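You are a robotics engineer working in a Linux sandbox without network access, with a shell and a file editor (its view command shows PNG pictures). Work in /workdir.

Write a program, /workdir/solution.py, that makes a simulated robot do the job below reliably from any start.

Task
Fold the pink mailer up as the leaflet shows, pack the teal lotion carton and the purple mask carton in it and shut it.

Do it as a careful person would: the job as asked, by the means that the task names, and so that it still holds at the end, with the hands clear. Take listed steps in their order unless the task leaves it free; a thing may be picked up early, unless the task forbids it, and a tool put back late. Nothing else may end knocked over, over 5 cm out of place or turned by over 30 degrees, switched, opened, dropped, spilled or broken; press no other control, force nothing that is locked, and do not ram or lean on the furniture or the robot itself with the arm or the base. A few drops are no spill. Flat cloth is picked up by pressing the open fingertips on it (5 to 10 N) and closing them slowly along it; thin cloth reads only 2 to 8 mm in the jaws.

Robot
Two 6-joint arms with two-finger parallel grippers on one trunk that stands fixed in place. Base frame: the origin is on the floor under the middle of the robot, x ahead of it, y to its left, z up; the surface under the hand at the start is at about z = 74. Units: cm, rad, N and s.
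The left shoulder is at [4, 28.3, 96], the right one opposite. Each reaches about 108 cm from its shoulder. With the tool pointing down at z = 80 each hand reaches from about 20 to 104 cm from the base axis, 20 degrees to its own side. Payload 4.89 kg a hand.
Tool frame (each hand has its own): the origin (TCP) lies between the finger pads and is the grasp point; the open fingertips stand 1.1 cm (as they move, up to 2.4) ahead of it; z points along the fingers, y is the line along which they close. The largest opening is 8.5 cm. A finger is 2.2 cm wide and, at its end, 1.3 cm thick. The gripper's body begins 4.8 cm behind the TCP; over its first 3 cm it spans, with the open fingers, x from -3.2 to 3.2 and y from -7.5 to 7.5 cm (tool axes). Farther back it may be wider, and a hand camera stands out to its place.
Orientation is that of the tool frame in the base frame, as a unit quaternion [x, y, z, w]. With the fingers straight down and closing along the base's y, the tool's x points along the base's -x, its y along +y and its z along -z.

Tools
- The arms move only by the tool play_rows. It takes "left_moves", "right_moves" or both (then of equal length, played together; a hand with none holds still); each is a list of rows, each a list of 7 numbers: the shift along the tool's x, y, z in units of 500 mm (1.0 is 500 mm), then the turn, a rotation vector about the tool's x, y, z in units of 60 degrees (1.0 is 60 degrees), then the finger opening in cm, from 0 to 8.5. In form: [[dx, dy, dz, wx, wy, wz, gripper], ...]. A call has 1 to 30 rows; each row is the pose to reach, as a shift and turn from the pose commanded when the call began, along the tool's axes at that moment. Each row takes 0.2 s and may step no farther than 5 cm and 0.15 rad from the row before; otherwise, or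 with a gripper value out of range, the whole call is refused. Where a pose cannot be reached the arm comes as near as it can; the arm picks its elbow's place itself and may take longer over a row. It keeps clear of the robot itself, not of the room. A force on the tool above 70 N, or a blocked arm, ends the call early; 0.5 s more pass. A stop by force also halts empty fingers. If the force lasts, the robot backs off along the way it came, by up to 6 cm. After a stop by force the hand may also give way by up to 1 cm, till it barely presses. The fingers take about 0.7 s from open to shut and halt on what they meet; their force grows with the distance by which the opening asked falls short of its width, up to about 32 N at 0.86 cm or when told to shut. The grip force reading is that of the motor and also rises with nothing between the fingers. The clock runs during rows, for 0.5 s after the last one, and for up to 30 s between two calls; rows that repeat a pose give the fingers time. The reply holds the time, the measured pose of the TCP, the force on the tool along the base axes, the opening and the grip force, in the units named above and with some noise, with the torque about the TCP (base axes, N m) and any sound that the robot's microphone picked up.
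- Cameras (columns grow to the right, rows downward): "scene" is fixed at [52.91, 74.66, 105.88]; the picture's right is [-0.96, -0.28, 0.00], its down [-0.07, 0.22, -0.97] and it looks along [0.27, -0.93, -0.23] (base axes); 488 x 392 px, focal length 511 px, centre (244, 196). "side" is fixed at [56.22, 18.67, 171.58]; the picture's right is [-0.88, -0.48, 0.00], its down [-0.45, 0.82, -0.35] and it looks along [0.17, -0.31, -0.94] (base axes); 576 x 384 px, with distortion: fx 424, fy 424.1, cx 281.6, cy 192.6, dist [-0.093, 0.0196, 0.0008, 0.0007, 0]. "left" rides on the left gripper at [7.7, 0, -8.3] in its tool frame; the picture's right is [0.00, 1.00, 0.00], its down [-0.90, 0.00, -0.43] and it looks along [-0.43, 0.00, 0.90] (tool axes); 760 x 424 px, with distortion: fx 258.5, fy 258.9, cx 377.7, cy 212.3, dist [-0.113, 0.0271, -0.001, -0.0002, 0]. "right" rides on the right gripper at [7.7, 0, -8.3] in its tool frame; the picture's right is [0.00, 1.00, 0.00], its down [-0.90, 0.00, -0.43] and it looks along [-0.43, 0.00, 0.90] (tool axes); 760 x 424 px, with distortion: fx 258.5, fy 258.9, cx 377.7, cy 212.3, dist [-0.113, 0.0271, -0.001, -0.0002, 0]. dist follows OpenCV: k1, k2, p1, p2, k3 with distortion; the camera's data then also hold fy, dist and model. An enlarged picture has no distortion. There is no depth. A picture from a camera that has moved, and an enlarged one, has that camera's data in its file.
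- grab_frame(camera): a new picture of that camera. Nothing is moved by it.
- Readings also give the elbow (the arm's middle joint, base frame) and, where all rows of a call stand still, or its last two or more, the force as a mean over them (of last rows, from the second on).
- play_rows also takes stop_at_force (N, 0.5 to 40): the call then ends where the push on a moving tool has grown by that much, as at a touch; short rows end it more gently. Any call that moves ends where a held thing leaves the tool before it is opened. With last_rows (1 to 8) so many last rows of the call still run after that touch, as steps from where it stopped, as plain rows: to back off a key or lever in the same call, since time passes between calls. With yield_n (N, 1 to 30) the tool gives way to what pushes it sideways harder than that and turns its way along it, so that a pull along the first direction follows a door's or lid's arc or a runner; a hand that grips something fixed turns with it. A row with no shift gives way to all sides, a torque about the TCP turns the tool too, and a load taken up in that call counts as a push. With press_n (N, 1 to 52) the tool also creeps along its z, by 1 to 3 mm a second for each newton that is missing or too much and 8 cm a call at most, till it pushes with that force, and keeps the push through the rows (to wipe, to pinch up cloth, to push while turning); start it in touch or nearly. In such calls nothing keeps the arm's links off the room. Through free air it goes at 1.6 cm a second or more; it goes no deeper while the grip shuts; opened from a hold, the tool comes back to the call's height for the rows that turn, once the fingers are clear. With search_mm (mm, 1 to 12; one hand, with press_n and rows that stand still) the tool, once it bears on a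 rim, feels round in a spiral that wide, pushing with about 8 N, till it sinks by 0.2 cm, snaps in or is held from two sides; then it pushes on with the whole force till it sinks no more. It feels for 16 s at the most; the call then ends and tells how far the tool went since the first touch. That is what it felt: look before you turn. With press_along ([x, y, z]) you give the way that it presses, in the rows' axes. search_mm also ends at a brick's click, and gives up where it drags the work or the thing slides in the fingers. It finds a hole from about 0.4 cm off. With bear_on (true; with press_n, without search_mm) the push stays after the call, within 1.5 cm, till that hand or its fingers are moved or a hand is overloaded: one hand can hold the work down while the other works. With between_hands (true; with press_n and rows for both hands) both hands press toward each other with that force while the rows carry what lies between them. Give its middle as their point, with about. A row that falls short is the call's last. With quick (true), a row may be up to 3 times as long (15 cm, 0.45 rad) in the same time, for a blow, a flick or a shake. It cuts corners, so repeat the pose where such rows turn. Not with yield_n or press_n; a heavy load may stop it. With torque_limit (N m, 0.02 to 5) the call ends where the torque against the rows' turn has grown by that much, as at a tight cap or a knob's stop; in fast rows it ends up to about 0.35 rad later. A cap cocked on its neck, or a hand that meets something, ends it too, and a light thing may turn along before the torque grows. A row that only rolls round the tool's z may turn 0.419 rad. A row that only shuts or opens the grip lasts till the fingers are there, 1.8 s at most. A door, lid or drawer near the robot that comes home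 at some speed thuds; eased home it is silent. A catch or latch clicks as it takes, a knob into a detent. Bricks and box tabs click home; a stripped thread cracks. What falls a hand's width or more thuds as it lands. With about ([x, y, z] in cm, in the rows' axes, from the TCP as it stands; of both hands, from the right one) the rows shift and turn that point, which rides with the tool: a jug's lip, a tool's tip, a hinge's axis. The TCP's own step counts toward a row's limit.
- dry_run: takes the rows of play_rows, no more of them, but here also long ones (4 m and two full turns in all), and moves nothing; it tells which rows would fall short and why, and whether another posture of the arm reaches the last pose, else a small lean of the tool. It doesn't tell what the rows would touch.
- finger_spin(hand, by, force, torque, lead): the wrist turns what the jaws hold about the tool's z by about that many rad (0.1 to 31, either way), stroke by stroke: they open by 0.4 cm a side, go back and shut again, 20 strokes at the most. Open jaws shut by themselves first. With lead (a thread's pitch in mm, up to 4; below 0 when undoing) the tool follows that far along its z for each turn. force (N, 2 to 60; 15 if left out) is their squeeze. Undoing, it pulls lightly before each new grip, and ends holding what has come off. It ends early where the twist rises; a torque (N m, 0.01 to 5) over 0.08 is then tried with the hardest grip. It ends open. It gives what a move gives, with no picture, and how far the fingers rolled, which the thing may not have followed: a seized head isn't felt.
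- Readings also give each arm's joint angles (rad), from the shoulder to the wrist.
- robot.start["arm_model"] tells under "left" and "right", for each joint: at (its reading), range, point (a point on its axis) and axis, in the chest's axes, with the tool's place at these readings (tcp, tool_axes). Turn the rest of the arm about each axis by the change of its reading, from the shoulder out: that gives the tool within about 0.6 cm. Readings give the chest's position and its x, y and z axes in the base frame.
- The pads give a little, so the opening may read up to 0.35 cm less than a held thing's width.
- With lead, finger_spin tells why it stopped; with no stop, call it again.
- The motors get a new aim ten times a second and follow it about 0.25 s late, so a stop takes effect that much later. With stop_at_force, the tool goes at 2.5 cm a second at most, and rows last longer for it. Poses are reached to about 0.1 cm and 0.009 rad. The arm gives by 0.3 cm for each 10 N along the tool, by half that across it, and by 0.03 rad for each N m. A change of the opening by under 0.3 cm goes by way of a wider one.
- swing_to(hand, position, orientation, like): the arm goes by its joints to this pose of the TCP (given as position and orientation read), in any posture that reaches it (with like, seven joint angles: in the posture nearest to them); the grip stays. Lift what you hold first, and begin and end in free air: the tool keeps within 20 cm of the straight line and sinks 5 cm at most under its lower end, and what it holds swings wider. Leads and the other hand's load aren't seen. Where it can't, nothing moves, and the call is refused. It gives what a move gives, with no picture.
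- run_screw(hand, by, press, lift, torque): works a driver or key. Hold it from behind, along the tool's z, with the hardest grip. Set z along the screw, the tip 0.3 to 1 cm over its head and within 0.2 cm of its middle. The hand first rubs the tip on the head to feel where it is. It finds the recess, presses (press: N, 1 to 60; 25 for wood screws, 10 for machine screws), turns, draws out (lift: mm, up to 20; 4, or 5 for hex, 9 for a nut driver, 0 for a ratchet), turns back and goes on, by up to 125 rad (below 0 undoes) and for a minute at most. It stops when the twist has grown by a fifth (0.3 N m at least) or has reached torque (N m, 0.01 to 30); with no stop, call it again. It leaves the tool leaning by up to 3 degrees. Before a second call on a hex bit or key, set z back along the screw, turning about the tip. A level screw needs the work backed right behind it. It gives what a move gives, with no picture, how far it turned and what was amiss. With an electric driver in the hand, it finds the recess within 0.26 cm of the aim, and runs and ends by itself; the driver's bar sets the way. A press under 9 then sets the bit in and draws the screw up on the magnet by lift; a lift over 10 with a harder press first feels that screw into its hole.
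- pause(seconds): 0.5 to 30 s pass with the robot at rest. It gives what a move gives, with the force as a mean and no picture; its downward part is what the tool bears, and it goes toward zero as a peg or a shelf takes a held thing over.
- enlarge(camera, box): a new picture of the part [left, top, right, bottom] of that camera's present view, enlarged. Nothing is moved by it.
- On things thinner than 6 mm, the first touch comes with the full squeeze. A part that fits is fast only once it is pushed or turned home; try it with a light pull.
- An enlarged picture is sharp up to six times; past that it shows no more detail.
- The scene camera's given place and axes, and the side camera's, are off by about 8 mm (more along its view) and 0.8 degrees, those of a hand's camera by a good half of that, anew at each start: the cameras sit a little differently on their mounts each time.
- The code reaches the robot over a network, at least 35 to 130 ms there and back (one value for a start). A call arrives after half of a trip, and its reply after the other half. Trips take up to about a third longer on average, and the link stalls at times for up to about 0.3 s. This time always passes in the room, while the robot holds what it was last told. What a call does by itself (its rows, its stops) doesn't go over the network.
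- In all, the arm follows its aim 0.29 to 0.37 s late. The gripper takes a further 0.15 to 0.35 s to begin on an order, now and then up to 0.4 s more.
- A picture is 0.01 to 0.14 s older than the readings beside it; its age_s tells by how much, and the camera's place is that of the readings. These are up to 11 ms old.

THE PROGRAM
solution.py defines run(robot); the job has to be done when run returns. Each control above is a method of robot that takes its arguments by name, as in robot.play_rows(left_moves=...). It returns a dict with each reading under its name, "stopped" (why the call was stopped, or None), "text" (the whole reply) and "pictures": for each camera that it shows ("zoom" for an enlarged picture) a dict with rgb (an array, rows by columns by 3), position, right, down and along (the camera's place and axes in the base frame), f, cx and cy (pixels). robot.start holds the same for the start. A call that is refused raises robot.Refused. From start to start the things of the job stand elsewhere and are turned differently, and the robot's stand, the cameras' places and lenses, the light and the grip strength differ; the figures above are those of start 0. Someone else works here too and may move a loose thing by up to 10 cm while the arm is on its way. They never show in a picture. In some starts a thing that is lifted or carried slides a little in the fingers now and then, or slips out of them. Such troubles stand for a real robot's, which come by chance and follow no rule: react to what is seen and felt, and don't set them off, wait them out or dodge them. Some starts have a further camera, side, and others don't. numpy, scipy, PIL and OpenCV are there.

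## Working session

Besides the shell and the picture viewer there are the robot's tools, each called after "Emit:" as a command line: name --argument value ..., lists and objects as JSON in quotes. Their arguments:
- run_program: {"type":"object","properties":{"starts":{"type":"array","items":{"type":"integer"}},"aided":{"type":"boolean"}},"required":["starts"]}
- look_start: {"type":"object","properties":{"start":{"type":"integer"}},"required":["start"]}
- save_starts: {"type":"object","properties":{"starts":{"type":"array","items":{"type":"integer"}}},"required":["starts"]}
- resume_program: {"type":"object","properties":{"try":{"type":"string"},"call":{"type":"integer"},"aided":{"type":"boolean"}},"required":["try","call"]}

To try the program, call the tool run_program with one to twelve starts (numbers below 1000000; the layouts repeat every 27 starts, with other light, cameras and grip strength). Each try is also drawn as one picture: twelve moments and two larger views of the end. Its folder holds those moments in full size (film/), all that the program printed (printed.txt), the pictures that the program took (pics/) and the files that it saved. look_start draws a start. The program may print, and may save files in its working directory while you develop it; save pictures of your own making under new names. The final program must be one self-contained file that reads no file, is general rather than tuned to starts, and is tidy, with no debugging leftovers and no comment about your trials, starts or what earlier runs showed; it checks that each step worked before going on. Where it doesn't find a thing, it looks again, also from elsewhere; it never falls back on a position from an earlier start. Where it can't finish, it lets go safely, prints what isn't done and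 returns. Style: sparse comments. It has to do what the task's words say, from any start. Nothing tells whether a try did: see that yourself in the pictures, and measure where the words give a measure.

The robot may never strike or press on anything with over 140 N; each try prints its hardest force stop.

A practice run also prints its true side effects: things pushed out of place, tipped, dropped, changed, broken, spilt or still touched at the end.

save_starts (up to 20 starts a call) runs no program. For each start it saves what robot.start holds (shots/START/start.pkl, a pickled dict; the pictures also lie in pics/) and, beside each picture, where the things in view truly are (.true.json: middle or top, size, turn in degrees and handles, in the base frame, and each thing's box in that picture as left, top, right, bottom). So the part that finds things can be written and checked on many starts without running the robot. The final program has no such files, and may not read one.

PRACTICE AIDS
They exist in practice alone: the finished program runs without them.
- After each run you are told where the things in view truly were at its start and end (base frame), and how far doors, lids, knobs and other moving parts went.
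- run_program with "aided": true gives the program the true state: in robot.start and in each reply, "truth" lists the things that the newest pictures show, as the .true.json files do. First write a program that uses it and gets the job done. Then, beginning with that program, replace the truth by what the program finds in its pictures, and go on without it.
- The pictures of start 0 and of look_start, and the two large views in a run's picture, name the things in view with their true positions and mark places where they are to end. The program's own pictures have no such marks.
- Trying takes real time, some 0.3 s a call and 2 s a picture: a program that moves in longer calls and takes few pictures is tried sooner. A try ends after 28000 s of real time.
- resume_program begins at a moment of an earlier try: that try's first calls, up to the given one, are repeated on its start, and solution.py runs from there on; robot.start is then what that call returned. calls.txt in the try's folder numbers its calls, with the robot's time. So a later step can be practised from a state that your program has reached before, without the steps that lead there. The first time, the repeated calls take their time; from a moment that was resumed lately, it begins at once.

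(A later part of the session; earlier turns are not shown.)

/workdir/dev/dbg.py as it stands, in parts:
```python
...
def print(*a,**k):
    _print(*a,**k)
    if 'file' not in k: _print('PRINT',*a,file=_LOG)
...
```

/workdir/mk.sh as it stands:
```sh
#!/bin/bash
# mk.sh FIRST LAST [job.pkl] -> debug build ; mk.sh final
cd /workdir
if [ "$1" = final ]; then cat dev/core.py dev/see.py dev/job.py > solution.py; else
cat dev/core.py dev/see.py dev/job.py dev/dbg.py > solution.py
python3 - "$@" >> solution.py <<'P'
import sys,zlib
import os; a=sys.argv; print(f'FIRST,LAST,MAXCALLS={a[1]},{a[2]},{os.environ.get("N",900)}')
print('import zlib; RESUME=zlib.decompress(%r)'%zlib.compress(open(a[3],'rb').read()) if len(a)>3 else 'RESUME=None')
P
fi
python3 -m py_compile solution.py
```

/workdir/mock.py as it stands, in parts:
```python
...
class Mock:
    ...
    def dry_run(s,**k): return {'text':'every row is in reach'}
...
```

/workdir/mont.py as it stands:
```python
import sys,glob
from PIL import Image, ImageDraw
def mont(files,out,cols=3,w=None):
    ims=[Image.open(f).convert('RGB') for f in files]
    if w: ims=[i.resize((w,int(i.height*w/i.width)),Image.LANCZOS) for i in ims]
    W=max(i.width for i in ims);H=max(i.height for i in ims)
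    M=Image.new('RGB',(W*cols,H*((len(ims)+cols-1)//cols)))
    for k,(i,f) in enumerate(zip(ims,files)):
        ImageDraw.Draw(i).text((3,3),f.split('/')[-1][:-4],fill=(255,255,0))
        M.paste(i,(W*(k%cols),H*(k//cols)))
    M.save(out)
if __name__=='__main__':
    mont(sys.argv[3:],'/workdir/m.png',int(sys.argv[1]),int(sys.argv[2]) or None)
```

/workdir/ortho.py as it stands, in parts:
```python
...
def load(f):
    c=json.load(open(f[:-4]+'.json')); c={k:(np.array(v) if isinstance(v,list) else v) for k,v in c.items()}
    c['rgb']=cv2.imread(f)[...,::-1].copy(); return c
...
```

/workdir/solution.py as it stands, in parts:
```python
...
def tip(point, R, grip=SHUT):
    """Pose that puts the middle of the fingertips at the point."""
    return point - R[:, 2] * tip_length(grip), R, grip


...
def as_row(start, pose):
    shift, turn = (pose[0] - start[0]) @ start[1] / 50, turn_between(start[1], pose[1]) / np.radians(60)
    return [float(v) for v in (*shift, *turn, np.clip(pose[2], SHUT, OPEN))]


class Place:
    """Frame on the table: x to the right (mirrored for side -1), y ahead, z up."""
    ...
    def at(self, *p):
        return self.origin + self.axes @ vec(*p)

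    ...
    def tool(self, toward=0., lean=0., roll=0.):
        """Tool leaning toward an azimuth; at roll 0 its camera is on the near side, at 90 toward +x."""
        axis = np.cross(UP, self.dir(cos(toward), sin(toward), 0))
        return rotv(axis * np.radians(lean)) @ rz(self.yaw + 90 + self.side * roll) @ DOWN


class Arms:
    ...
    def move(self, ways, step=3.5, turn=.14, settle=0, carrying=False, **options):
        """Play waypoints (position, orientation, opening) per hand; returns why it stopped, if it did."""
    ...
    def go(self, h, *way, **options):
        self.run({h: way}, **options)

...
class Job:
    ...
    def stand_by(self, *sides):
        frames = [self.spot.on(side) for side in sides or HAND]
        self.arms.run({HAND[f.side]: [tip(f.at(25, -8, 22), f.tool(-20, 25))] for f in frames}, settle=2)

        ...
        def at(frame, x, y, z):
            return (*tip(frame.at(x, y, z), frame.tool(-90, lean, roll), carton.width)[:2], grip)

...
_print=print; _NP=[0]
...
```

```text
truly, parts that move: pink mailer left inner wall turns from 90 (shut) to 0 (open) degrees: -0 at the start, -0 to 0.4 on the way, -0 at the end; pink mailer right front ear turns from 90 (shut) to 0 (open) degrees: -0 at the start, -0 to 1.3 on the way, 0.9 at the end; pink mailer left wall top turns from 90 (shut) to 0 (open) degrees: 0 at the start, -0.4 to 0.1 on the way, 0.1 at the end; pink mailer left front ear turns from 90 (shut) to 0 (open) degrees: 0.7 at the start, 0.7 to 1.4 on the way, 1.1 at the end; pink mailer left outer wall turns from 90 (shut) to 0 (open) degrees: 0.7 at the start, 0 to 0.8 on the way, 0.7 at the end; pink mailer front wall turns from 90 (shut) to 0 (open) degrees: -0 at the start, -0 to 0.3 on the way, 0.3 at the end; pink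 mailer right wall top turns from 90 (shut) to 0 (open) degrees: -0 at the start, -0.6 to 0.1 on the way, -0.1 at the end; pink mailer right inner wall turns from 90 (shut) to 0 (open) degrees: -0 at the start, -0.5 to 0.2 on the way, 0.1 at the end
free the blank from the leaflet: the mailer has moved
free the blank from the leaflet: the mailer has moved
free the blank from the leaflet: a move was stopped: stopped in row 11 (right hand): the force on the tool passed its limit at 70 N (the readings are from after the stop); the commanded pose is now the measured one
slide the blank to the edge: could not free the blank from the leaflet
free the blank from the leaflet: the mailer has moved
slide the blank to the edge: could not free the blank from the leaflet
slide the blank to the edge: could not free the blank from the leaflet
free the blank from the leaflet: the mailer has moved
slide the blank to the edge: could not free the blank from the leaflet
call limit

start 21: the program crashed; ended at 72 s after 37 calls; force stops 3, the hardest at 70 N; side effects: none; picture: runs/044_start21/film.png
truly, at the start (base frame, cm): pink mailer middle [79.8, -11.3, 74.2], turned -42.0 degrees; teal lotion carton middle [74.8, 21.8, 74.9], turned 128.0 degrees; pink mailer inside top [80.1, -11.0, 74.4], turned -42.0 degrees; purple mask carton middle [84.3, -35.9, 74.9], turned 76.0 degrees; teal colour bowl middle [70.3, -53.0, 76.6], turned 20.0 degrees; pink mailer left inner wall middle [66.0, 1.1, 74.3], turned to 0.1 degrees (shut 90.0, open 0.0); pink mailer left lid wing middle [83.3, 7.4, 74.2], turned to -0.0 degrees (shut 90.0, open 0.0); pink mailer left back ear middle [77.2, 1.9, 74.3], turned to -0.0 degrees (shut 90.0, open 0.0); pink mailer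 left wall top middle [68.4, -1.1, 74.2], turned to 0.0 degrees (shut 90.0, open 0.0); pink mailer left outer wall middle [71.0, -3.3, 74.2], turned to 0.0 degrees (shut 90.0, open 0.0); pink mailer right front ear middle [82.4, -24.5, 74.2], turned to 0.3 degrees (shut 90.0, open 0.0); pink mailer front wall middle [74.4, -17.4, 74.2], turned to 0.8 degrees (shut 90.0, open 0.0); pink colour bowl middle [87.3, -54.0, 76.6], turned -20.0 degrees; clamp bar middle [78.0, 44.8, 75.4], turned 0.0 degrees; pink mailer left front ear middle [66.4, -10.1, 74.2], turned to 0.2 degrees (shut 90.0, open 0.0); pink mailer lid middle [90.7, 0.8, 74.2], turned to -0.4 degrees (shut 90.0, open 0.0)
truly, at the end (base frame, cm): pink mailer middle [81.2, -16.4, 74.2], turned -32.0 degrees; teal lotion carton middle [74.8, 21.8, 74.9], turned 128.0 degrees; pink mailer inside top [81.4, -16.0, 74.4], turned -32.0 degrees; purple mask carton middle [84.3, -36.9, 74.9], turned 79.0 degrees; pink mailer left front ear middle [67.8, -17.4, 74.2], turned to 0.2 degrees (shut 90.0, open 0.0); pink mailer front wall middle [76.8, -23.3, 74.2], turned to 0.6 degrees (shut 90.0, open 0.0); pink mailer left wall top middle [68.2, -8.2, 74.2], turned to 0.0 degrees (shut 90.0, open 0.0); pink mailer left outer wall middle [71.1, -10.0, 74.2], turned to -0.1 degrees (shut 90.0, open 0.0); pink mailer left inner wall middle [65.5, -6.4, 74.2], turned to 0.1 degrees (shut 90.0, open 0.0); clamp bar middle [78.0, 44.8, 75.4], turned 0.0 degrees; teal colour bowl middle [70.3, -53.0, 76.6], turned 20.0 degrees; pink mailer right front ear middle [86.0, -28.9, 74.2], turned to 0.6 degrees (shut 90.0, open 0.0); pink mailer left back ear middle [76.4, -3.8, 74.3], turned to 0.2 degrees (shut 90.0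, open 0.0); clamp bar middle [78.0, 49.0, 75.4], turned 0.0 degrees; bar rest middle [78.0, 49.0, 74.5], turned 0.0 degrees; pink mailer back wall middle [85.6, -9.4, 74.3], turned to -0.9 degrees (shut 90.0, open 0.0)
truly, parts that move: pink mailer left inner wall turns from 90 (shut) to 0 (open) degrees: 0.1 at the start, 0.1 to 0.1 on the way, 0.1 at the end; pink mailer left lid wing turns from 90 (shut) to 0 (open) degrees: -0 at the start, -0 to 1.5 on the way, 0.4 at the end; pink mailer left back ear turns from 90 (shut) to 0 (open) degrees: -0 at the start, -0 to 0.5 on the way, 0.2 at the end; pink mailer left wall top turns from 90 (shut) to 0 (open) degrees: 0 at the start, 0 to 0.1 on the way, 0 at the end; pink mailer left outer wall turns from 90 (shut) to 0 (open) degrees: 0 at the start, -0.1 to 0.1 on the way, -0.1 at the end; pink mailer right front ear turns from 90 (shut) to 0 (open) degrees: 0.3 at the start, 0.3 to 2.2 on the way, 0.6 at the end; pink mailer front wall turns from 90 (shut) to 0 (open) degrees: 0.8 at the start, 0.4 to 0.9 on the way, 0.6 at the end; pink mailer left front ear turns from 90 (shut) to 0 (open) degrees: 0.2 at the start, 0.2 to 1.3 on the way, 0.2 at the end
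free the blank from the leaflet: a move was stopped: stopped in row 6 (right hand): the force on the tool passed its limit at 70 N (the readings are from after the stop); the commanded pose is now the measured one
free the blank from the leaflet: a move was stopped: stopped in row 3 (right hand): the force on the tool passed its limit at 70 N (the readings are from after the stop); the commanded pose is now the measured one
freed

start 5: the program ran to its end; ended at 689 s after 293 calls; force stops 0; side effects: none; picture: runs/044_start5/film.png
truly, at the start (base frame, cm): pink mailer middle [76.1, -19.8, 74.1], turned 76.0 degrees; teal lotion carton middle [84.9, 19.5, 74.9], turned -20.0 degrees; pink mailer inside top [75.7, -19.7, 74.3], turned 76.0 degrees; purple mask carton middle [84.9, -42.8, 74.9], turned -107.0 degrees; pink mailer right lid wing middle [62.6, -6.3, 74.1], turned to 0.0 degrees (shut 90.0, open 0.0); pink mailer right back ear middle [70.8, -7.5, 74.1], turned to 0.0 degrees (shut 90.0, open 0.0); pink mailer right inner wall middle [80.5, -1.8, 74.1], turned to -0.0 degrees (shut 90.0, open 0.0); pink mailer right wall top middle [79.7, -5.0, 74.1], turned to -0.0 degrees (shut 90.0, open 0.0); pink mailer left lid wing middle [58.0, -25.6, 74.1], turned to 0.0 degrees (shut 90.0, open 0.0); pink mailer tuck flap middle [52.9, -14.2, 74.1], turned to -0.0 degrees (shut 90.0, open 0.0); pink mailer lid middle [60.3, -16.0, 74.1], turned to -0.0 degrees (shut 90.0, open 0.0); pink mailer right outer wall middle [78.9, -8.3, 74.1], turned to -0.0 degrees (shut 90.0, open 0.0); pink mailer left back ear middle [65.7, -28.4, 74.1], turned to 0.0 degrees (shut 90.0, open 0.0); pink mailer back wall middle [68.1, -17.9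, 74.1], turned to -0.0 degrees (shut 90.0, open 0.0); pink mailer left inner wall middle [71.7, -37.9, 74.1], turned to -0.0 degrees (shut 90.0, open 0.0); pink mailer left wall top middle [72.5, -34.7, 74.1], turned to -0.0 degrees (shut 90.0, open 0.0)
truly, at the end (base frame, cm): pink mailer middle [62.7, -1.8, 74.1], turned -87.0 degrees; teal lotion carton middle [63.1, -1.7, 75.2], turned 4.0 degrees; pink mailer inside top [63.1, -1.8, 74.3], turned -87.0 degrees; purple mask carton middle [62.3, -2.1, 77.0], turned -87.0 degrees; pink mailer left lid wing middle [64.8, 5.8, 85.1], turned to 95.9 degrees (shut 90.0, open 0.0); pink mailer right lid wing middle [65.7, -9.1, 85.1], turned to 96.6 degrees (shut 90.0, open 0.0); pink mailer left wall top middle [62.1, 6.7, 80.3], turned to 82.6 degrees (shut 90.0, open 0.0); pink mailer right wall top middle [63.2, -10.3, 80.3], turned to 82.5 degrees (shut 90.0, open 0.0); pink mailer tuck flap middle [65.2, -1.7, 92.0], turned to 45.2 degrees (shut 90.0, open 0.0); pink mailer left front ear middle [59.3, 6.5, 77.0], turned to 89.9 degrees (shut 90.0, open 0.0); pink mailer left outer wall middle [62.1, 7.0, 77.2], turned to 89.6 degrees (shut 90.0, open 0.0); pink mailer right front ear middle [60.3, -10.5, 77.0], turned to 89.5 degrees (shut 90.0, open 0.0); pink mailer left inner wall middle [62.2, 6.3, 77.4], turned to 96.7 degrees (shut 90.0, open 0.0); pink mailer right outer wall middle [63.2, -10.6, 77.2], turned to 89.6 degrees (shut 90.0, open 0.0); pink mailer right inner wall middle [63.2, -9.9, 77.4], turned to 96.7 degrees (shut 90.0, open 0.0); pink mailer left back ear middle [65.0, 6.9, 77.0], turned to 89.5 degrees (shut 90.0, open 0.0)
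truly, parts that move: pink mailer right lid wing turns from 90 (shut) to 0 (open) degrees: 0 at the start, 0 to 168.5 on the way, 96.6 at the end; pink mailer right back ear turns from 90 (shut) to 0 (open) degrees: 0 at the start, -27.8 to 151.5 on the way, 89.5 at the end; pink mailer right inner wall turns from 90 (shut) to 0 (open) degrees: -0 at the start, -0 to 105 on the way, 96.7 at the end; pink mailer right wall top turns from 90 (shut) to 0 (open) degrees: -0 at the start, -0.3 to 98.7 on the way, 82.5 at the end; pink mailer left lid wing turns from 90 (shut) to 0 (open) degrees: 0 at the start, 0 to 168 on the way, 95.9 at the end; pink mailer tuck flap turns from 90 (shut) to 0 (open) degrees: -0 at the start, -0.8 to 90.1 on the way, 45.2 at the end; pink mailer lid turns from 90 (shut) to 0 (open) degrees: -0 at the start, -3.8 to 7.7 on the way, 1.6 at the end; pink mailer right outer wall turns from 90 (shut) to 0 (open) degrees: -0 at the start, -0.1 to 90.4 on the way, 89.6 at the end
shut the lid: a move was stopped: stopped in row 25 (right hand): the arm was blocked (forearm on something outside); the commanded pose is now the measured one
shut the lid: the card is not between the fingers
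shut the lid: the card is not between the fingers
Stopped: could not shut the lid. Not done: shut the lid.

start 9: the program crashed; ended at 715 s after 331 calls; force stops 0; side effects: care box right roll is still touched; picture: runs/044_start9/film.png
truly, at the start (base frame, cm): pink mailer middle [70.0, 9.9, 74.1], turned -53.0 degrees; teal lotion carton middle [65.0, 31.5, 74.9], turned -19.0 degrees; pink mailer inside top [70.3, 10.2, 74.3], turned -53.0 degrees; purple mask carton middle [69.7, -20.4, 74.9], turned -178.0 degrees; pink mailer left back ear middle [69.8, 23.4, 74.1], turned to 0.0 degrees (shut 90.0, open 0.0); pink mailer left inner wall middle [58.7, 24.7, 74.1], turned to -0.0 degrees (shut 90.0, open 0.0); pink mailer left wall top middle [60.7, 22.1, 74.1], turned to -0.0 degrees (shut 90.0, open 0.0); pink mailer left outer wall middle [62.7, 19.4, 74.1], turned to -0.0 degrees (shut 90.0, open 0.0); pink mailer left lid wing middle [76.8, 27.7, 74.1], turned to 0.0 degrees (shut 90.0, open 0.0); pink mailer left front ear middle [57.0, 13.6, 74.1], turned to -0.0 degrees (shut 90.0, open 0.0); pink mailer back wall middle [76.5, 14.9, 74.1], turned to -0.0 degrees (shut 90.0, open 0.0); pink mailer lid middle [82.9, 19.8, 74.1], turned to -0.0 degrees (shut 90.0, open 0.0); pink mailer front wall middle [63.5, 5.0, 74.1], turned to 0.0 degrees (shut 90.0, open 0.0); pink mailer tuck flap middle [89.0, 24.5, 74.1], turned to -0.0 degrees (shut 90.0, open 0.0); pink mailer right front ear middle [70.1, -3.5, 74.1], turned to -0.0 degrees (shut 90.0, open 0.0); pink mailer right back ear middle [82.9, 6.3, 74.1], turned to 0.0 degrees (shut 90.0, open 0.0)
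truly, at the end (base frame, cm): pink mailer middle [63.2, 8.1, 74.1], turned -90.0 degrees; teal lotion carton middle [63.6, 8.5, 75.2], turned -2.0 degrees; pink mailer inside top [63.6, 8.1, 74.3], turned -90.0 degrees; purple mask carton middle [62.8, 5.6, 77.0], turned -90.0 degrees; pink mailer tuck flap middle [66.4, 8.1, 91.8], turned to 53.0 degrees (shut 90.0, open 0.0); pink mailer right wall top middle [63.2, -0.4, 80.3], turned to 82.4 degrees (shut 90.0, open 0.0); pink mailer right outer wall middle [63.2, -0.8, 77.2], turned to 89.6 degrees (shut 90.0, open 0.0); pink mailer right inner wall middle [63.2, 0.0, 77.4], turned to 96.9 degrees (shut 90.0, open 0.0); pink mailer right front ear middle [60.3, -0.4, 77.0], turned to 89.5 degrees (shut 90.0, open 0.0); pink mailer right lid wing middle [66.3, 0.7, 85.3], turned to 98.6 degrees (shut 90.0, open 0.0); pink mailer right back ear middle [66.1, -0.4, 77.1], turned to 89.4 degrees (shut 90.0, open 0.0); pink mailer lid middle [68.5, 8.1, 85.2], turned to 1.4 degrees (shut 90.0, open 0.0); pink mailer left lid wing middle [66.4, 15.5, 85.3], turned to 95.8 degrees (shut 90.0, open 0.0); pink mailer front wall middle [58.1, 8.1, 77.2], turned to 91.2 degrees (shut 90.0, open 0.0); pink mailer back wall middle [68.5, 8.1, 77.2], turned to 88.5 degrees (shut 90.0, open 0.0); pink mailer left wall top middle [63.3, 16.6, 80.3], turned to 86.1 degrees (shut 90.0, open 0.0)
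truly, parts that move: pink mailer left back ear turns from 90 (shut) to 0 (open) degrees: 0 at the start, -27.8 to 151.6 on the way, 89.4 at the end; pink mailer left inner wall turns from 90 (shut) to 0 (open) degrees: -0 at the start, -0 to 110.4 on the way, 93.2 at the end; pink mailer left wall top turns from 90 (shut) to 0 (open) degrees: -0 at the start, -0.2 to 97.9 on the way, 86.1 at the end; pink mailer left outer wall turns from 90 (shut) to 0 (open) degrees: -0 at the start, -0.1 to 90.7 on the way, 89.5 at the end; pink mailer left lid wing turns from 90 (shut) to 0 (open) degrees: 0 at the start, 0 to 166.5 on the way, 95.8 at the end; pink mailer left front ear turns from 90 (shut) to 0 (open) degrees: -0 at the start, -27.8 to 166.3 on the way, 89.5 at the end; pink mailer back wall turns from 90 (shut) to 0 (open) degrees: -0 at the start, -0 to 148.2 on the way, 88.5 at the end; pink mailer lid turns from 90 (shut) to 0 (open) degrees: -0 at the start, -3.4 to 7.9 on the way, 1.4 at the end
pack the purple mask carton: a move was stopped: out of reach
call limit

start 12: the program ran to its end; ended at 742 s after 326 calls; force stops 0; side effects: none; picture: runs/044_start12/film.png
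truly, at the start (base frame, cm): pink mailer middle [87.4, -3.6, 74.1], turned 123.0 degrees; teal lotion carton middle [89.0, 19.2, 74.9], turned -26.0 degrees; pink mailer inside top [87.1, -3.8, 74.3], turned 123.0 degrees; purple mask carton middle [87.5, -32.3, 74.9], turned -113.0 degrees; pink mailer tuck flap middle [67.4, -16.6, 74.1], turned to -0.0 degrees (shut 90.0, open 0.0); pink mailer right inner wall middle [77.3, 12.0, 74.1], turned to -0.0 degrees (shut 90.0, open 0.0); clamp bar middle [88.0, 39.8, 75.4], turned 0.0 degrees; clamp bar middle [88.0, 44.0, 75.4], turned 0.0 degrees; pink mailer right wall top middle [79.1, 9.2, 74.1], turned to -0.0 degrees (shut 90.0, open 0.0); pink mailer lid middle [73.8, -12.4, 74.1], turned to -0.0 degrees (shut 90.0, open 0.0); bar rest middle [88.0, 44.0, 74.5], turned 0.0 degrees; pink mailer left lid wing middle [79.2, -20.8, 74.1], turned to 0.0 degrees (shut 90.0, open 0.0); clamp bar middle [88.0, 48.2, 75.4], turned 0.0 degrees; pink mailer right outer wall middle [81.0, 6.4, 74.1], turned to -0.0 degrees (shut 90.0, open 0.0); pink mailer right lid wing middle [68.4, -4.1, 74.1], turned to 0.0 degrees (shut 90.0, open 0.0); pink mailer right front ear middle [88.3, 9.8, 74.1], turned to -0.0 degrees (shut 90.0, open 0.0)
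truly, at the end (base frame, cm): pink mailer middle [77.9, -2.0, 74.1], turned -86.0 degrees; teal lotion carton middle [78.4, -2.0, 75.2], turned 3.0 degrees; pink mailer inside top [78.3, -2.0, 74.3], turned -86.0 degrees; purple mask carton middle [77.3, -2.5, 77.0], turned -87.0 degrees; pink mailer left lid wing middle [80.7, 5.7, 85.3], turned to 95.4 degrees (shut 90.0, open 0.0); pink mailer right lid wing middle [81.6, -9.4, 85.3], turned to 94.1 degrees (shut 90.0, open 0.0); pink mailer left wall top middle [77.4, 6.5, 80.3], turned to 83.5 degrees (shut 90.0, open 0.0); pink mailer right wall top middle [78.5, -10.5, 80.3], turned to 82.7 degrees (shut 90.0, open 0.0); pink mailer tuck flap middle [81.3, -1.8, 91.9], turned to 52.5 degrees (shut 90.0, open 0.0); pink mailer right front ear middle [75.6, -10.7, 77.0], turned to 89.5 degrees (shut 90.0, open 0.0); pink mailer left front ear middle [74.6, 6.3, 77.0], turned to 89.7 degrees (shut 90.0, open 0.0); pink mailer left outer wall middle [77.4, 6.8, 77.2], turned to 89.6 degrees (shut 90.0, open 0.0); pink mailer right outer wall middle [78.5, -10.9, 77.2], turned to 89.6 degrees (shut 90.0, open 0.0); pink mailer left inner wall middle [77.4, 6.1, 77.4], turned to 95.8 degrees (shut 90.0, open 0.0); pink mailer right inner wall middle [78.4, -10.2, 77.4], turned to 96.6 degrees (shut 90.0, open 0.0); pink mailer left back ear middle [80.4, 6.7, 77.1], turned to 89.4 degrees (shut 90.0, open 0.0)
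truly, parts that move: pink mailer tuck flap turns from 90 (shut) to 0 (open) degrees: -0 at the start, -1.7 to 90.4 on the way, 52.5 at the end; pink mailer right inner wall turns from 90 (shut) to 0 (open) degrees: -0 at the start, -0 to 101.2 on the way, 96.6 at the end; pink mailer right wall top turns from 90 (shut) to 0 (open) degrees: -0 at the start, -0.1 to 98 on the way, 82.7 at the end; pink mailer lid turns from 90 (shut) to 0 (open) degrees: -0 at the start, -3.3 to 9.3 on the way, 1.5 at the end; pink mailer left lid wing turns from 90 (shut) to 0 (open) degrees: 0 at the start, 0 to 166.1 on the way, 95.4 at the end; pink mailer right outer wall turns from 90 (shut) to 0 (open) degrees: -0 at the start, -0.1 to 90.5 on the way, 89.6 at the end; pink mailer right lid wing turns from 90 (shut) to 0 (open) degrees: 0 at the start, 0 to 165.1 on the way, 94.1 at the end; pink mailer right front ear turns from 90 (shut) to 0 (open) degrees: -0 at the start, -23.7 to 158.9 on the way, 89.5 at the end
shut the lid: a move was stopped: out of reach
shut the lid: the card is not between the fingers
shut the lid: the card is not between the fingers
Stopped: could not shut the lid. Not done: shut the lid.
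```

```bash
cd /workdir; for s in 5 12; do grep '===' runs/044_start$s/log.txt | sed 's/.*step \([0-9]*\).*call/\1:/' | tr '\n' ' '; echo; sed -n '/=== step 11/,$p' runs/044_start$s/log.txt | head -22 | sed -E 's/(rfe|lfe|rbe|lbe|ro|lo|rt|lt|ri|li)=[-0-9]+ ?//g' | cut -c1-250; done; grep -E 'put_in|pick|PRINT' runs/044_start9/log.txt | tail -24 | sed -E 's/(rfe|lfe|rbe|lbe|ro|lo|rt|lt|ri|li)=[-0-9]+ ?//g' | cut -c1-270
```

```text
0: 0 1: 9 2: 53 3: 76 4: 97 5: 118 6: 150 7: 180 8: 198 9: 216 10: 235 11: 254 
=== step 11 shut the lid after call 254
#255 t597 hold_top:1015 l[60.8  8.2 82.2] lF[-0.  0. -0.]g5.07 rF[0. 0. 0.]g0.01 | [62.6, -1.8, 74.1] -86 t0 F=91 B=83 L=-2 lw=96 rw=97   
#256 t599 hold_top:1016 l[60.9  8.2 82.1] lF[-2.  0. 17.]g5.18 rF[-0.  0.  0.]g0.01 | [62.6, -1.8, 74.1] -86 t0 F=91 B=83 L=-2 lw=96 rw=97   
  SEE True n1 q[1.01] 0.3s [62.71 -1.67] -86.1 F=89 B=82 T=-1 lw=96 rw=97 
   TRUE [62.6, -1.8, 74.1] -86 t0 F=91 B=83 L=-2 lw=96 rw=97
#258 t604 fold_flap:1215 r[68.  -2.9 93.4] lF[-1.  1. 20.]g5.18 rF[ 1. -0.  1.]g7.04 | [62.6, -1.8, 74.1] -86 t0 F=91 B=83 L=-2 lw=96 rw=97   
#259 t606 pinch:995 r[68.  -2.9 93.4] lF[-1.  0. 19.]g5.18 rF[ 0. -0.  0.]g0.27 | [62.6, -1.8, 74.2] -86 t0 F=91 B=87 L=4 lw=96 rw=97   
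#260 t612 fold_flap:1218 r[64.1 -3.2 89.9] lF[-0.  0.  3.]g5.04 rF[-0. -2.  1.]g0.27 | [62.6, -1.8, 74.2] -86 t0 F=91 B=87 L=8 T=90 lw=96 rw=97   STOP stopped in row 25 (right hand): the arm was blocked (forearm on something outside); the co
PRINT shut the lid: a move was stopped: stopped in row 25 (right hand): the arm was blocked (forearm on something outside); the commanded pose is now the measured one
#261 t614 retreat:688 r[64.  -3.2 89.9] lF[-1.  1.  3.]g5.04 rF[0. 0. 1.]g2.52 | [62.6, -1.8, 74.1] -86 t0 F=91 B=88 L=8 T=76 lw=96 rw=97   
#262 t616 retreat:690 r[57.2 -3.6 99.9] lF[-1.  1.  3.]g5.04 rF[0. 0. 0.]g2.51 | [62.6, -1.8, 74.1] -86 t0 F=91 B=91 L=-1 T=45 lw=96 rw=97   
#263 t618 retreat:688 l[60.9  8.2 82. ] lF[-0. -0.  1.]g6.04 rF[-0.  0.  0.]g2.51 | [62.6, -1.8, 74.1] -86 t0 F=91 B=91 L=-1 T=45 lw=96 rw=97   
#264 t621 retreat:690 l[60.8 10.4 99.9] lF[-0.  0.  0.]g6.04 rF[ 0.  0. -0.]g2.51 | [62.6, -1.8, 74.1] -86 t0 F=91 L=-1 T=45 lw=96 rw=97   
#265 t626 stand_by:679 l[52.5 23.9 98.1] r[ 52.5 -28.   98.1] lF[ 0.  0. -0.]g0.00 rF[-0. -0. -0.]g0.03 | [62.6, -1.8, 74.1] -86 t0 T=45 lw=96 rw=97   
  SEE True n2 q[0.71, 0.69, 0.6, 1.0, 1.0, 0.79] 1.5s [62.77 -1.75] -86.1 F=89 B=91 T=45 lw=95 rw=97 
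   TRUE [62.6, -1.8, 74.1] -86 t0 F=91 B=83 L=-2 T=45 lw=96 rw=97
#268 t632 hold_top:1015 l[60.9  8.2 82.9] lF[-0.  0. -0.]g4.99 rF[-0. -0.  0.]g0.03 | [62.6, -1.8, 74.1] -86 t0 F=91 B=91 L=-1 T=45 lw=96 rw=97   
#269 t634 hold_top:1016 l[61.   8.2 82.1] lF[-2.  0. 14.]g5.16 rF[-0.  0.  0.]g0.03 | [62.6, -1.8, 74.1] -86 t0 F=91 B=91 L=-1 T=45 lw=96 rw=97   
  SEE True n1 q[1.0] 0.2s [62.76 -1.70] -86.3 F=89 B=91 T=45 lw=95 rw=97 
   TRUE [62.6, -1.8, 74.1] -86 t0 F=91 B=91 L=-1 T=45 lw=96 rw=97
#271 t639 fold_flap:1215 r[68.1 -2.8 94.1] lF[-2.  1. 21.]g5.16 rF[0. 1. 0.]g7.04 | [62.6, -1.8, 74.1] -86 t0 F=91 B=91 L=4 T=51 lw=96 rw=97   
#272 t641 pinch:995 r[68.1 -2.8 94. ] lF[-2.  0. 20.]g5.16 rF[0. 0. 0.]g0.01 | [62.6, -1.8, 74.1] -86 t0 F=91 B=91 L=2 T=45 lw=96 rw=97   
0: 0 1: 9 2: 80 3: 103 4: 124 5: 145 6: 178 7: 208 8: 226 9: 244 10: 263 11: 282 
=== step 11 shut the lid after call 282
#283 t630 hold_top:1015 l[76.1  8.  82.3] lF[-0. -1. -0.]g5.04 rF[-0.  0.  0.]g0.01 | [77.8, -2.0, 74.1] -86 t0 F=91 B=83 L=-2 lw=95 rw=94   
#284 t632 hold_top:1016 l[76.1  8.  82.1] lF[-1.  0. 16.]g5.20 rF[-0. -0.  0.]g0.01 | [77.8, -2.0, 74.1] -86 t0 F=91 B=83 L=-2 lw=95 rw=94   
  SEE True n1 q[0.98] 0.3s [77.86 -1.94] -86.4 F=89 B=82 T=-1 lw=96 rw=94 
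   TRUE [77.8, -2.0, 74.1] -86 t0 F=91 B=83 L=-2 lw=95 rw=94
#286 t638 fold_flap:1215 r[83.1 -3.  93.3] lF[-2.  0. 20.]g5.20 rF[-0.  1.  0.]g7.02 | [77.8, -2.1, 74.1] -86 t0 F=91 B=83 L=-2 lw=95 rw=94   
#287 t640 pinch:995 r[83.1 -3.1 93.3] lF[-1.  1. 20.]g5.20 rF[0. 0. 0.]g0.29 | [77.8, -2.1, 74.2] -86 t0 F=91 B=87 L=5 T=-2 lw=95 rw=94   
#288 t645 fold_flap:1218 r[79.2 -3.3 89.8] lF[-2. -0. 20.]g5.20 rF[-0. -2. 10.]g0.31 | [77.9, -2.0, 74.1] -86 t0 F=91 B=87 L=9 T=90 lw=95 rw=94   
#289 t654 fold_flap:1219  lF[-1.  0. 20.]g5.20 rF[-1. -1. 11.]g0.31 | [77.9, -2.0, 74.1] -86 t0 F=91 B=87 L=9 T=90 lw=95 rw=94   
#290 t657 fold_flap:1220 r[79.9 -3.2 91.9] lF[-0. -0. 20.]g5.20 rF[ 1. -0.  5.]g0.26 | [77.9, -2.0, 74.1] -86 t0 F=91 B=88 L=7 T=52 lw=95 rw=94   
#291 t659 let_go:1024 r[80.  -3.3 92. ] lF[-1.  0. 20.]g5.20 rF[0. 0. 0.]g5.03 | [77.9, -2.0, 74.1] -86 t0 F=91 B=88 L=1 T=52 lw=95 rw=94   
#292 t660 let_go:1025 r[72.5 -3.7 96.7] lF[-1.  1. 18.]g5.20 rF[ 0. -1.  0.]g5.03 | [77.9, -2.0, 74.1] -86 t0 F=91 B=88 L=1 T=52 lw=95 rw=94   
#293 t664 shut_lid:1237 r[80.3 -1.8 97.9] lF[-2. -0. 19.]g5.20 rF[-0.  0.  1.]g8.50 | [77.9, -2.0, 74.1] -86 t0 F=91 B=88 L=1 T=52 lw=95 rw=94    right hand out of reach, approached as far as the arm can
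PRINT shut the lid: a move was stopped: out of reach
#294 t665 retreat:690 r[80.3 -1.8 98.7] lF[-1.  0. 20.]g5.20 rF[0. 0. 0.]g8.50 | [77.9, -2.0, 74.1] -86 t0 F=91 B=88 L=1 T=52 lw=95 rw=94    right hand out of reach, approached as far as the arm can
#295 t671 retreat:688 l[76.2  8.  81.7] lF[-0.  1. 13.]g6.39 rF[-0. -0.  0.]g8.50 | [77.9, -2.0, 74.1] -86 t0 F=91 B=88 L=1 T=52 lw=95 rw=94   
#296 t672 retreat:690 l[76.1  8.7 82.8] lF[0. 1. 1.]g6.20 rF[ 1. -1. -1.]g8.50 | [77.9, -2.0, 74.1] -86 t0 F=91 B=88 L=1 T=52 lw=95 rw=94   STOP stopped in row 3 (left hand): the held thing left the tool; the commanded pose is now the 
#297 t675 retreat:690 l[ 76.   10.2 100.1] lF[0. 0. 0.]g6.20 rF[-1. -0. -0.]g8.50 | [77.9, -2.0, 74.1] -86 t0 F=91 B=88 L=1 T=52 lw=95 rw=94   
#298 t679 stand_by:679 l[67.2 23.9 98.2] r[ 67.2 -28.   98.2] lF[-0.  0. -0.]g0.00 rF[-1. -0.  0.]g0.02 | [77.9, -2.0, 74.1] -86 t0 T=52 lw=95 rw=94   
  SEE True n2 q[0.72, 0.74, 0.6, 0.99, 0.99, 0.8] 1.6s [77.93 -2.00] -86.3 F=89 B=88 T=54 lw=96 rw=94 
   TRUE [77.9, -2.0, 74.1] -86 t0 F=91 B=83 L=-2 T=52 lw=95 rw=94
#301 t685 hold_top:1015 l[76.1  7.9 83.1] lF[-1.  0.  0.]g4.99 rF[0. 0. 0.]g0.02 | [77.9, -2.0, 74.1] -86 t0 F=91 B=88 L=1 T=52 lw=95 rw=94   
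#19 t40 pick:743 l[64.3 31.6 80.1] lF[-1. -0. -0.]g4.99 rF[-0.  0. -1.]g0.01 | [70.0, 9.9, 74.1] -53 t0  teal[64.9, 31.4, 78.4]-19t0 purp[69.7, -20.4, 74.9]-178t0  
#30 t54 pick:731 r[ 69.8 -20.5  85.8] lF[ 0. -0. -0.]g0.00 rF[ 1. -0. -1.]g6.47 | [70.0, 9.9, 74.1] -53 t0  teal[71.3, 36.0, 74.9]0t0 purp[69.7, -20.4, 74.9]-178t0  
#32 t55 pick:738 r[ 69.6 -20.4  79.6] lF[ 0.  0. -0.]g0.00 rF[0. 1. 0.]g6.47 | [70.0, 9.9, 74.1] -53 t0  teal[71.3, 36.0, 74.9]0t0 purp[69.7, -20.4, 74.9]-178t0  
#33 t57 pick:739 r[ 69.7 -20.3  76.6] lF[ 0. -0.  0.]g0.00 rF[-1.  1.  0.]g6.47 | [70.0, 9.9, 74.1] -53 t0  teal[71.3, 36.0, 74.9]0t0 purp[69.7, -20.4, 74.9]-178t0  
#34 t59 pick:740 r[ 69.7 -20.3  76.6] lF[ 0.  0. -0.]g0.00 rF[-0.  0.  0.]g3.36 | [70.0, 9.9, 74.1] -53 t0  teal[71.3, 36.0, 74.9]0t0 purp[69.7, -20.3, 75.0]-178t0  
#35 t60 pick:743 r[ 69.7 -20.4  80. ] lF[ 1.  1. -0.]g0.00 rF[-0.  0. -0.]g3.36 | [70.0, 9.9, 74.1] -53 t0  teal[71.3, 36.0, 74.9]0t0 purp[69.7, -20.4, 78.3]-178t0  
#250 t535 pick:731 l[70.8 35.7 85.1] lF[1. 0. 0.]g8.03 rF[ 0.  0. -0.]g0.01 | [62.4, 7.9, 74.1] -90 t0 teal[71.3, 36.0, 74.9]0t0 purp[73.0, -19.8, 74.9]180t0  
#252 t537 pick:738 l[71.2 35.8 79.1] lF[-0. -0. -0.]g8.03 rF[ 0.  0. -0.]g0.01 | [62.4, 7.9, 74.1] -90 t0 B=86 teal[71.3, 36.0, 74.9]0t0 purp[73.0, -19.8, 74.9]180t0  
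#253 t539 pick:739 l[71.  35.9 76.1] lF[0. 0. 0.]g8.03 rF[0. 0. 0.]g0.01 | [62.4, 7.9, 74.1] -90 t0 B=86 teal[71.3, 36.0, 74.9]0t0 purp[73.0, -19.8, 74.9]180t0  
#254 t540 pick:740 l[71.  35.9 76.3] lF[-1. -1.  3.]g5.01 rF[ 0. -0.  0.]g0.01 | [62.4, 7.9, 74.1] -90 t0 B=86 teal[71.3, 35.9, 74.9]-1t0 purp[73.0, -19.8, 74.9]180t0  
#255 t542 pick:743 l[71.  35.8 79.7] lF[ 1. -1. -1.]g5.01 rF[0. 0. 0.]g0.01 | [62.4, 7.9, 74.1] -90 t0 B=86 teal[71.3, 35.8, 78.3]-1t0 purp[73.0, -19.8, 74.9]180t0  
#256 t544 put_in:805 l[61.2 24.7 83.9] lF[-0. -0. -0.]g5.01 rF[0. 0. 0.]g0.01 | [62.4, 7.9, 74.1] -90 t0 F=87 B=86 T=1 teal[61.5, 24.7, 82.5]-1t0 purp[73.0, -19.8, 74.9]180t0  
#258 t548 put_in:808 l[62.6  8.1 83.2] lF[ 0. -0. -0.]g5.01 rF[0. 0. 0.]g0.01 | [62.4, 7.9, 74.1] -90 t0 F=87 B=86 teal[63.0, 8.1, 81.8]-1t0 purp[73.0, -19.8, 74.9]180t0  
#259 t551 put_in:809 l[62.5  8.  76.6] lF[ 1. -0.  1.]g5.01 rF[ 1.  0. -0.]g0.01 | [62.4, 7.9, 74.1] -90 t0 F=87 B=86 teal[62.8, 8.0, 75.2]-1t0 purp[73.0, -19.8, 74.9]180t0  STOP stopped in row 12 (left hand): the force on the tool changed by as much as was asked; the 
#260 t553 put_in:812 l[62.5  8.  76.6] lF[-0.  0.  0.]g6.01 rF[-0.  0. -0.]g0.01 | [62.4, 7.9, 74.1] -90 t0 F=87 B=86 teal[62.8, 8.0, 75.2]-1t0 purp[73.0, -19.8, 74.9]180t0  
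#261 t555 put_in:813 l[60.6  7.8 88.6] lF[ 0. -0. -0.]g6.01 rF[ 1. -1. -1.]g0.01 | [62.4, 7.9, 74.1] -90 t0 F=87 B=86 T=1 teal[62.8, 8.0, 75.2]-1t0 purp[73.0, -19.8, 74.9]180t0  
#268 t564 pick:731 r[ 73.  -19.9  84.9] lF[ 0. -0. -0.]g0.00 rF[ 0.  0. -0.]g6.45 | [62.4, 7.9, 74.1] -90 t0 T=1 teal[62.8, 8.0, 75.2]-1t0 purp[73.0, -19.8, 74.9]180t0  
#270 t566 pick:738 r[ 72.9 -20.   78.8] lF[ 0. -0. -0.]g0.00 rF[-0. -1.  0.]g6.45 | [62.4, 7.9, 74.1] -90 t0 T=1 teal[62.8, 8.0, 75.2]-1t0 purp[73.0, -19.8, 74.9]180t0  
#271 t568 pick:739 r[ 72.9 -20.   75.8] lF[-0. -0.  0.]g0.00 rF[ 0. -0. -1.]g6.45 | [62.4, 7.9, 74.1] -90 t0 T=1 teal[62.8, 8.0, 75.2]-1t0 purp[73.0, -19.8, 74.9]180t0  
#272 t569 pick:740 r[ 73.1 -19.8  76.3] lF[ 0. -0. -0.]g0.00 rF[-1.  3.  7.]g3.35 | [62.4, 7.9, 74.1] -90 t0 T=1 teal[62.8, 8.0, 75.2]-1t0 purp[73.0, -19.8, 74.9]-180t0  
#273 t571 pick:743 r[ 73.  -19.9  79.3] lF[-0. -1. -0.]g0.00 rF[-0.  0. -0.]g3.35 | [62.4, 7.9, 74.1] -90 t0 T=1 teal[62.8, 8.0, 75.2]-1t0 purp[72.9, -19.9, 77.9]-180t1  
#274 t575 put_in:805 r[60.3 -8.9 83.6] lF[-0. -0.  0.]g0.00 rF[-0.  0. -1.]g3.35 | [62.4, 7.9, 74.1] -90 t0 F=87 B=86 T=1 teal[62.8, 8.0, 75.2]-1t0 purp[60.7, -9.0, 82.3]-91t19  
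#276 t578 put_in:808 r[61.1  4.2 83.4] lF[-0.  1.  0.]g0.00 rF[-0.  0. -1.]g3.35 | [62.4, 8.1, 74.1] -91 t0 F=87 B=86 T=1 teal[62.8, 8.2, 75.2]-1t0 purp[61.5, 4.2, 82.1]-90t19   right hand out of reach, approached as far as the arm can
PRINT pack the purple mask carton: a move was stopped: out of reach
```

```bash
cd /workdir; cat dev/kin.py; cat reach.py | head -50; python3 -c "
import pickle; s=pickle.load(open('shots/0/start.pkl','rb')); print(s['arm_model']['right'])"; sed -n '276,277p' runs/044_start9/calls.txt | cut -c1-400; ls runs/044_start5/film
```

```text
class Arm:
    def __init__(s,model,chest=(0,0,96)):
        k=[0,1,3,4,5,6]
        s.at=np.array(model['at'])[k]; s.lim=np.array(model['range'])[k]
        s.pt=np.array(model['point'])[k]+chest; s.ax=np.array([unit(a) for a in np.array(model['axis'])[k]])
        s.tcp=np.array(model['tcp'])+chest; u,_,v=np.linalg.svd(np.array(model['tool_axes']).T); s.R=u@v
    def fk(s,q):
        R=np.eye(3); t=np.zeros(3); P=[]; A=[]
        for i in range(6):
            P.append(R@s.pt[i]+t); A.append(R@s.ax[i])
            Ri=cv2.Rodrigues(s.ax[i]*(q[i]-s.at[i]))[0]
            t=R@(s.pt[i]-Ri@s.pt[i])+t; R=R@Ri
        return R@s.tcp+t,R@s.R,np.array(P),np.array(A)
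    def ik(s,p,R,q,n=60):
        q=np.array(q,float)
        for _ in range(n):
            p0,R0,P,A=s.fk(q)
            e=np.r_[p-p0,30*cv2.Rodrigues(R@R0.T)[0].ravel()]
            if np.linalg.norm(e)<.02: break
            J=np.vstack([np.cross(A,p0-P).T,30*A.T])
            d=np.linalg.solve(J.T@J+1.*np.eye(6),J.T@e)
            q=np.clip(q+d*min(1,.3/np.abs(d).max()),s.lim[:,0],s.lim[:,1])
        return q,np.linalg.norm(e)
exec(open('dev/lib0.py').read()); exec(open('dev/kin.py').read())
st=pickle.load(open('shots/0/start.pkl','rb'))
A=Arm(st['arm_model']['right'])
print('tip x reach for right hand, z=77')
for name,z in (('down',[0,0,-1]),('fwd45',[1,0,-1]),('fwd90',[1,0,0]),('back35',[-.57,0,-.82]),('back45',[-1,0,-1]),('left45',[0,1,-1]),('left60',[0,.87,-.5]),('right35',[0,-.57,-.82])):
    o=[]
    for y in (-25,-10,0,10,20):
        R=frame(z,[0,1,0]) if z[1]==0 else frame(z,[1,0,0]); q=A.at; ok=[]
        for x in range(45,120,1):
            q,e=A.ik(tip(np.array([x,y,77.]),R)[0],R,q,30)
            if e<.1 and q[2]>.25: ok.append(x)
        o.append((y,ok[0],ok[-1]) if ok else (y,None))
    print(name,o)
{'at': [0.00681, 0.19897, 0.0, 1.6537, 1.85267, 1.5708, 0.00716], 'range': [[-2.96706, 2.96706], [-1.65806, 1.95477], [0.0, 0.0], [0.03491, 2.86234], [-1.15192, 4.76475], [-2.96706, 2.96706], [-3.05433, 3.05433]], 'point': [[6.0, -42.0, 0.0], [5.91, -28.2, 0.0], [5.91, -28.2, 0.0], [14.4, -41.24, 41.66], [52.05, -40.99, 30.75], [51.96, -28.29, 30.75], [61.96, -28.22, 20.75]], 'axis': [[0.0, 0.0, 1.0], [-0.0068, 1.0, 0.0], [0.0, 0.0, 0.0], [-0.0068, 1.0, 0.0], [0.0068, -1.0, 0.0], [-1.0, -0.0068, 0.0], [0.0, -0.0001, -1.0]], 'slides': [False, False, False, False, False, False, False], 'tcp': [61.96, -28.22, 6.55], 'tool_axes': [[-1.0, 0.0002, 0.0], [0.0002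, 1.0, -0.0001], [0.0, -0.0001, -1.0]]}
276 578.1 s play_rows
277 579.8 s play_rows
00_0s.png
01_35s.png
02_62s.png
03_92s.png
04_128s.png
05_171s.png
06_230s.png
07_296s.png
08_367s.png
09_459s.png
10_569s.png
11_689s.png
```

```bash
cd /workdir; cat > dev/x2.py <<'P'

def run(robot):
    job=Job(robot); a=job.arms
    def dry(h,*way):
        rows=a.rows({h:way},60,.8)[h]
        return robot.dry_run(**{h+'_moves':[as_row(a.aim[h],r) for r in rows]})['text'].replace('\n',' ')[:420]
    job.spot=Place([60.6,7,74]); job.stand_by()
    f=Place([62.4,8,74],-90,1)
    p=lambda x,y,z,l=20,r=90: tip(f.at(x,y,z),f.tool(-90,l,r),3.4)
    a.go('right',p(17,-1,12))
    _print(dry('right',p(8,-1,8.3),p(4,-1,8.3),p(2,-1,8.3),p(0,-1,8.3)))
    _print(dry('right',p(8,-1,8.3),p(4,-1,8.3),p(2,-1,8.3),p(0,-1,8.3,10)))
    _print(dry('right',p(0,-1,8.3,20,0)))
    _print(a.move({'right':[p(0,-1,8.3)]}),a.last['text'][:900])
P
./mk.sh 0 0; cat dev/x2.py >> solution.py; python3 mont.py 2 640 runs/044_start5/film/10_569s.png runs/044_start5/film/11_689s.png
```

```text
(no output)
```

Emit:
run_program --starts '[9]' --aided true

```text
start 9: the program ran to its end; ended at 8 s after 6 calls; force stops 0; side effects: none; picture: runs/045_start9/film.png
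truly, at the start (base frame, cm): pink mailer middle [70.0, 9.9, 74.1], turned -53.0 degrees; teal lotion carton middle [65.0, 31.5, 74.9], turned -19.0 degrees; pink mailer inside top [70.3, 10.2, 74.3], turned -53.0 degrees; purple mask carton middle [69.7, -20.4, 74.9], turned -178.0 degrees; pink mailer left back ear middle [69.8, 23.4, 74.1], turned to 0.0 degrees (shut 90.0, open 0.0); pink mailer left inner wall middle [58.7, 24.7, 74.1], turned to -0.0 degrees (shut 90.0, open 0.0); pink mailer left wall top middle [60.7, 22.1, 74.1], turned to -0.0 degrees (shut 90.0, open 0.0); pink mailer left outer wall middle [62.7, 19.4, 74.1], turned to -0.0 degrees (shut 90.0, open 0.0); pink mailer left lid wing middle [76.8, 27.7, 74.1], turned to 0.0 degrees (shut 90.0, open 0.0); pink mailer left front ear middle [57.0, 13.6, 74.1], turned to -0.0 degrees (shut 90.0, open 0.0); pink mailer back wall middle [76.5, 14.9, 74.1], turned to -0.0 degrees (shut 90.0, open 0.0); pink mailer lid middle [82.9, 19.8, 74.1], turned to -0.0 degrees (shut 90.0, open 0.0); pink mailer front wall middle [63.5, 5.0, 74.1], turned to 0.0 degrees (shut 90.0, open 0.0); pink mailer tuck flap middle [89.0, 24.5, 74.1], turned to -0.0 degrees (shut 90.0, open 0.0); pink mailer right front ear middle [70.1, -3.5, 74.1], turned to -0.0 degrees (shut 90.0, open 0.0); pink mailer right back ear middle [82.9, 6.3, 74.1], turned to 0.0 degrees (shut 90.0, open 0.0)
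truly, at the end (base frame, cm): pink mailer middle [70.0, 9.9, 74.1], turned -53.0 degrees; teal lotion carton middle [65.0, 31.5, 74.9], turned -19.0 degrees; pink mailer inside top [70.3, 10.2, 74.3], turned -53.0 degrees; purple mask carton middle [69.7, -20.4, 74.9], turned -178.0 degrees; pink mailer front wall middle [63.5, 5.0, 74.1], turned to 0.0 degrees (shut 90.0, open 0.0); pink mailer left front ear middle [57.0, 13.6, 74.1], turned to -0.0 degrees (shut 90.0, open 0.0); pink mailer left outer wall middle [62.7, 19.4, 74.1], turned to -0.0 degrees (shut 90.0, open 0.0); pink mailer left wall top middle [60.7, 22.1, 74.1], turned to -0.0 degrees (shut 90.0, open 0.0); pink mailer right front ear middle [70.1, -3.5, 74.1], turned to -0.0 degrees (shut 90.0, open 0.0); pink mailer left inner wall middle [58.7, 24.7, 74.1], turned to -0.0 degrees (shut 90.0, open 0.0); pink mailer back wall middle [76.5, 14.9, 74.1], turned to -0.0 degrees (shut 90.0, open 0.0); pink mailer left back ear middle [69.8, 23.4, 74.1], turned to 0.0 degrees (shut 90.0, open 0.0); pink mailer right outer wall middle [77.2, 0.5, 74.1], turned to -0.0 degrees (shut 90.0, open 0.0); pink mailer right wall top middle [79.3, -2.2, 74.1], turned to -0.0 degrees (shut 90.0, open 0.0); pink mailer right back ear middle [82.9, 6.3, 74.1], turned to 0.0 degrees (shut 90.0, open 0.0); pink mailer right inner wall middle [81.3, -4.8, 74.1], turned to -0.0 degrees (shut 90.0, open 0.0)
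truly, parts that move: pink mailer left back ear turns from 90 (shut) to 0 (open) degrees: 0 at the start, 0 to 0 on the way, 0 at the end; pink mailer left inner wall turns from 90 (shut) to 0 (open) degrees: -0 at the start, -0 to -0 on the way, -0 at the end; pink mailer left wall top turns from 90 (shut) to 0 (open) degrees: -0 at the start, -0 to -0 on the way, -0 at the end; pink mailer left outer wall turns from 90 (shut) to 0 (open) degrees: -0 at the start, -0 to -0 on the way, -0 at the end; pink mailer left lid wing turns from 90 (shut) to 0 (open) degrees: 0 at the start, 0 to 0 on the way, 0 at the end; pink mailer left front ear turns from 90 (shut) to 0 (open) degrees: -0 at the start, -0 to -0 on the way, -0 at the end; pink mailer back wall turns from 90 (shut) to 0 (open) degrees: -0 at the start, -0 to -0 on the way, -0 at the end; pink mailer lid turns from 90 (shut) to 0 (open) degrees: -0 at the start, -0 to -0 on the way, -0 at the end
every row is in reach
every row is in reach
every row is in reach
None time: 8.1
left_position: [52.58, 33.13, 98.27]
left_orientation: [0.0, 0.976, -0.203, 0.075]
left_ft_force: [0.3, -0.2, 0.1]
left_moment: [0.01, -0.01, 0.01]
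left_opening: 0.01
left_grasp_force: 21.7
left_joint angles: [-0.333, -0.089, 0.0, 2.145, 2.065, 1.134, -0.332]
left_elbow: [2.6, 39.89, 138.3]
right_position: [60.55, 8.01, 84.22]
right_orientation: [-0.696, 0.697, -0.122, 0.122]
right_ft_force: [0.0, 0.3, 0.1]
right_moment: [0.0, 0.0, 0.0]
right_opening: 3.41
right_grasp_force: 0.0
right_joint angles: [0.627, 0.684, 0.0, 1.571, 2.539, 1.773, -0.972]
right_elbow: [27.42, -25.61, 129.01]
right joints allow a turn about the tool's z of: [4.014, -2.094]
chest position: [0.01, -0.0, 96.0]
chest axes: [[1.0, 0.0001, 0.0], [-0.0001, 1.0, 0.0], [0.0, 0.0, 1.0]]
```

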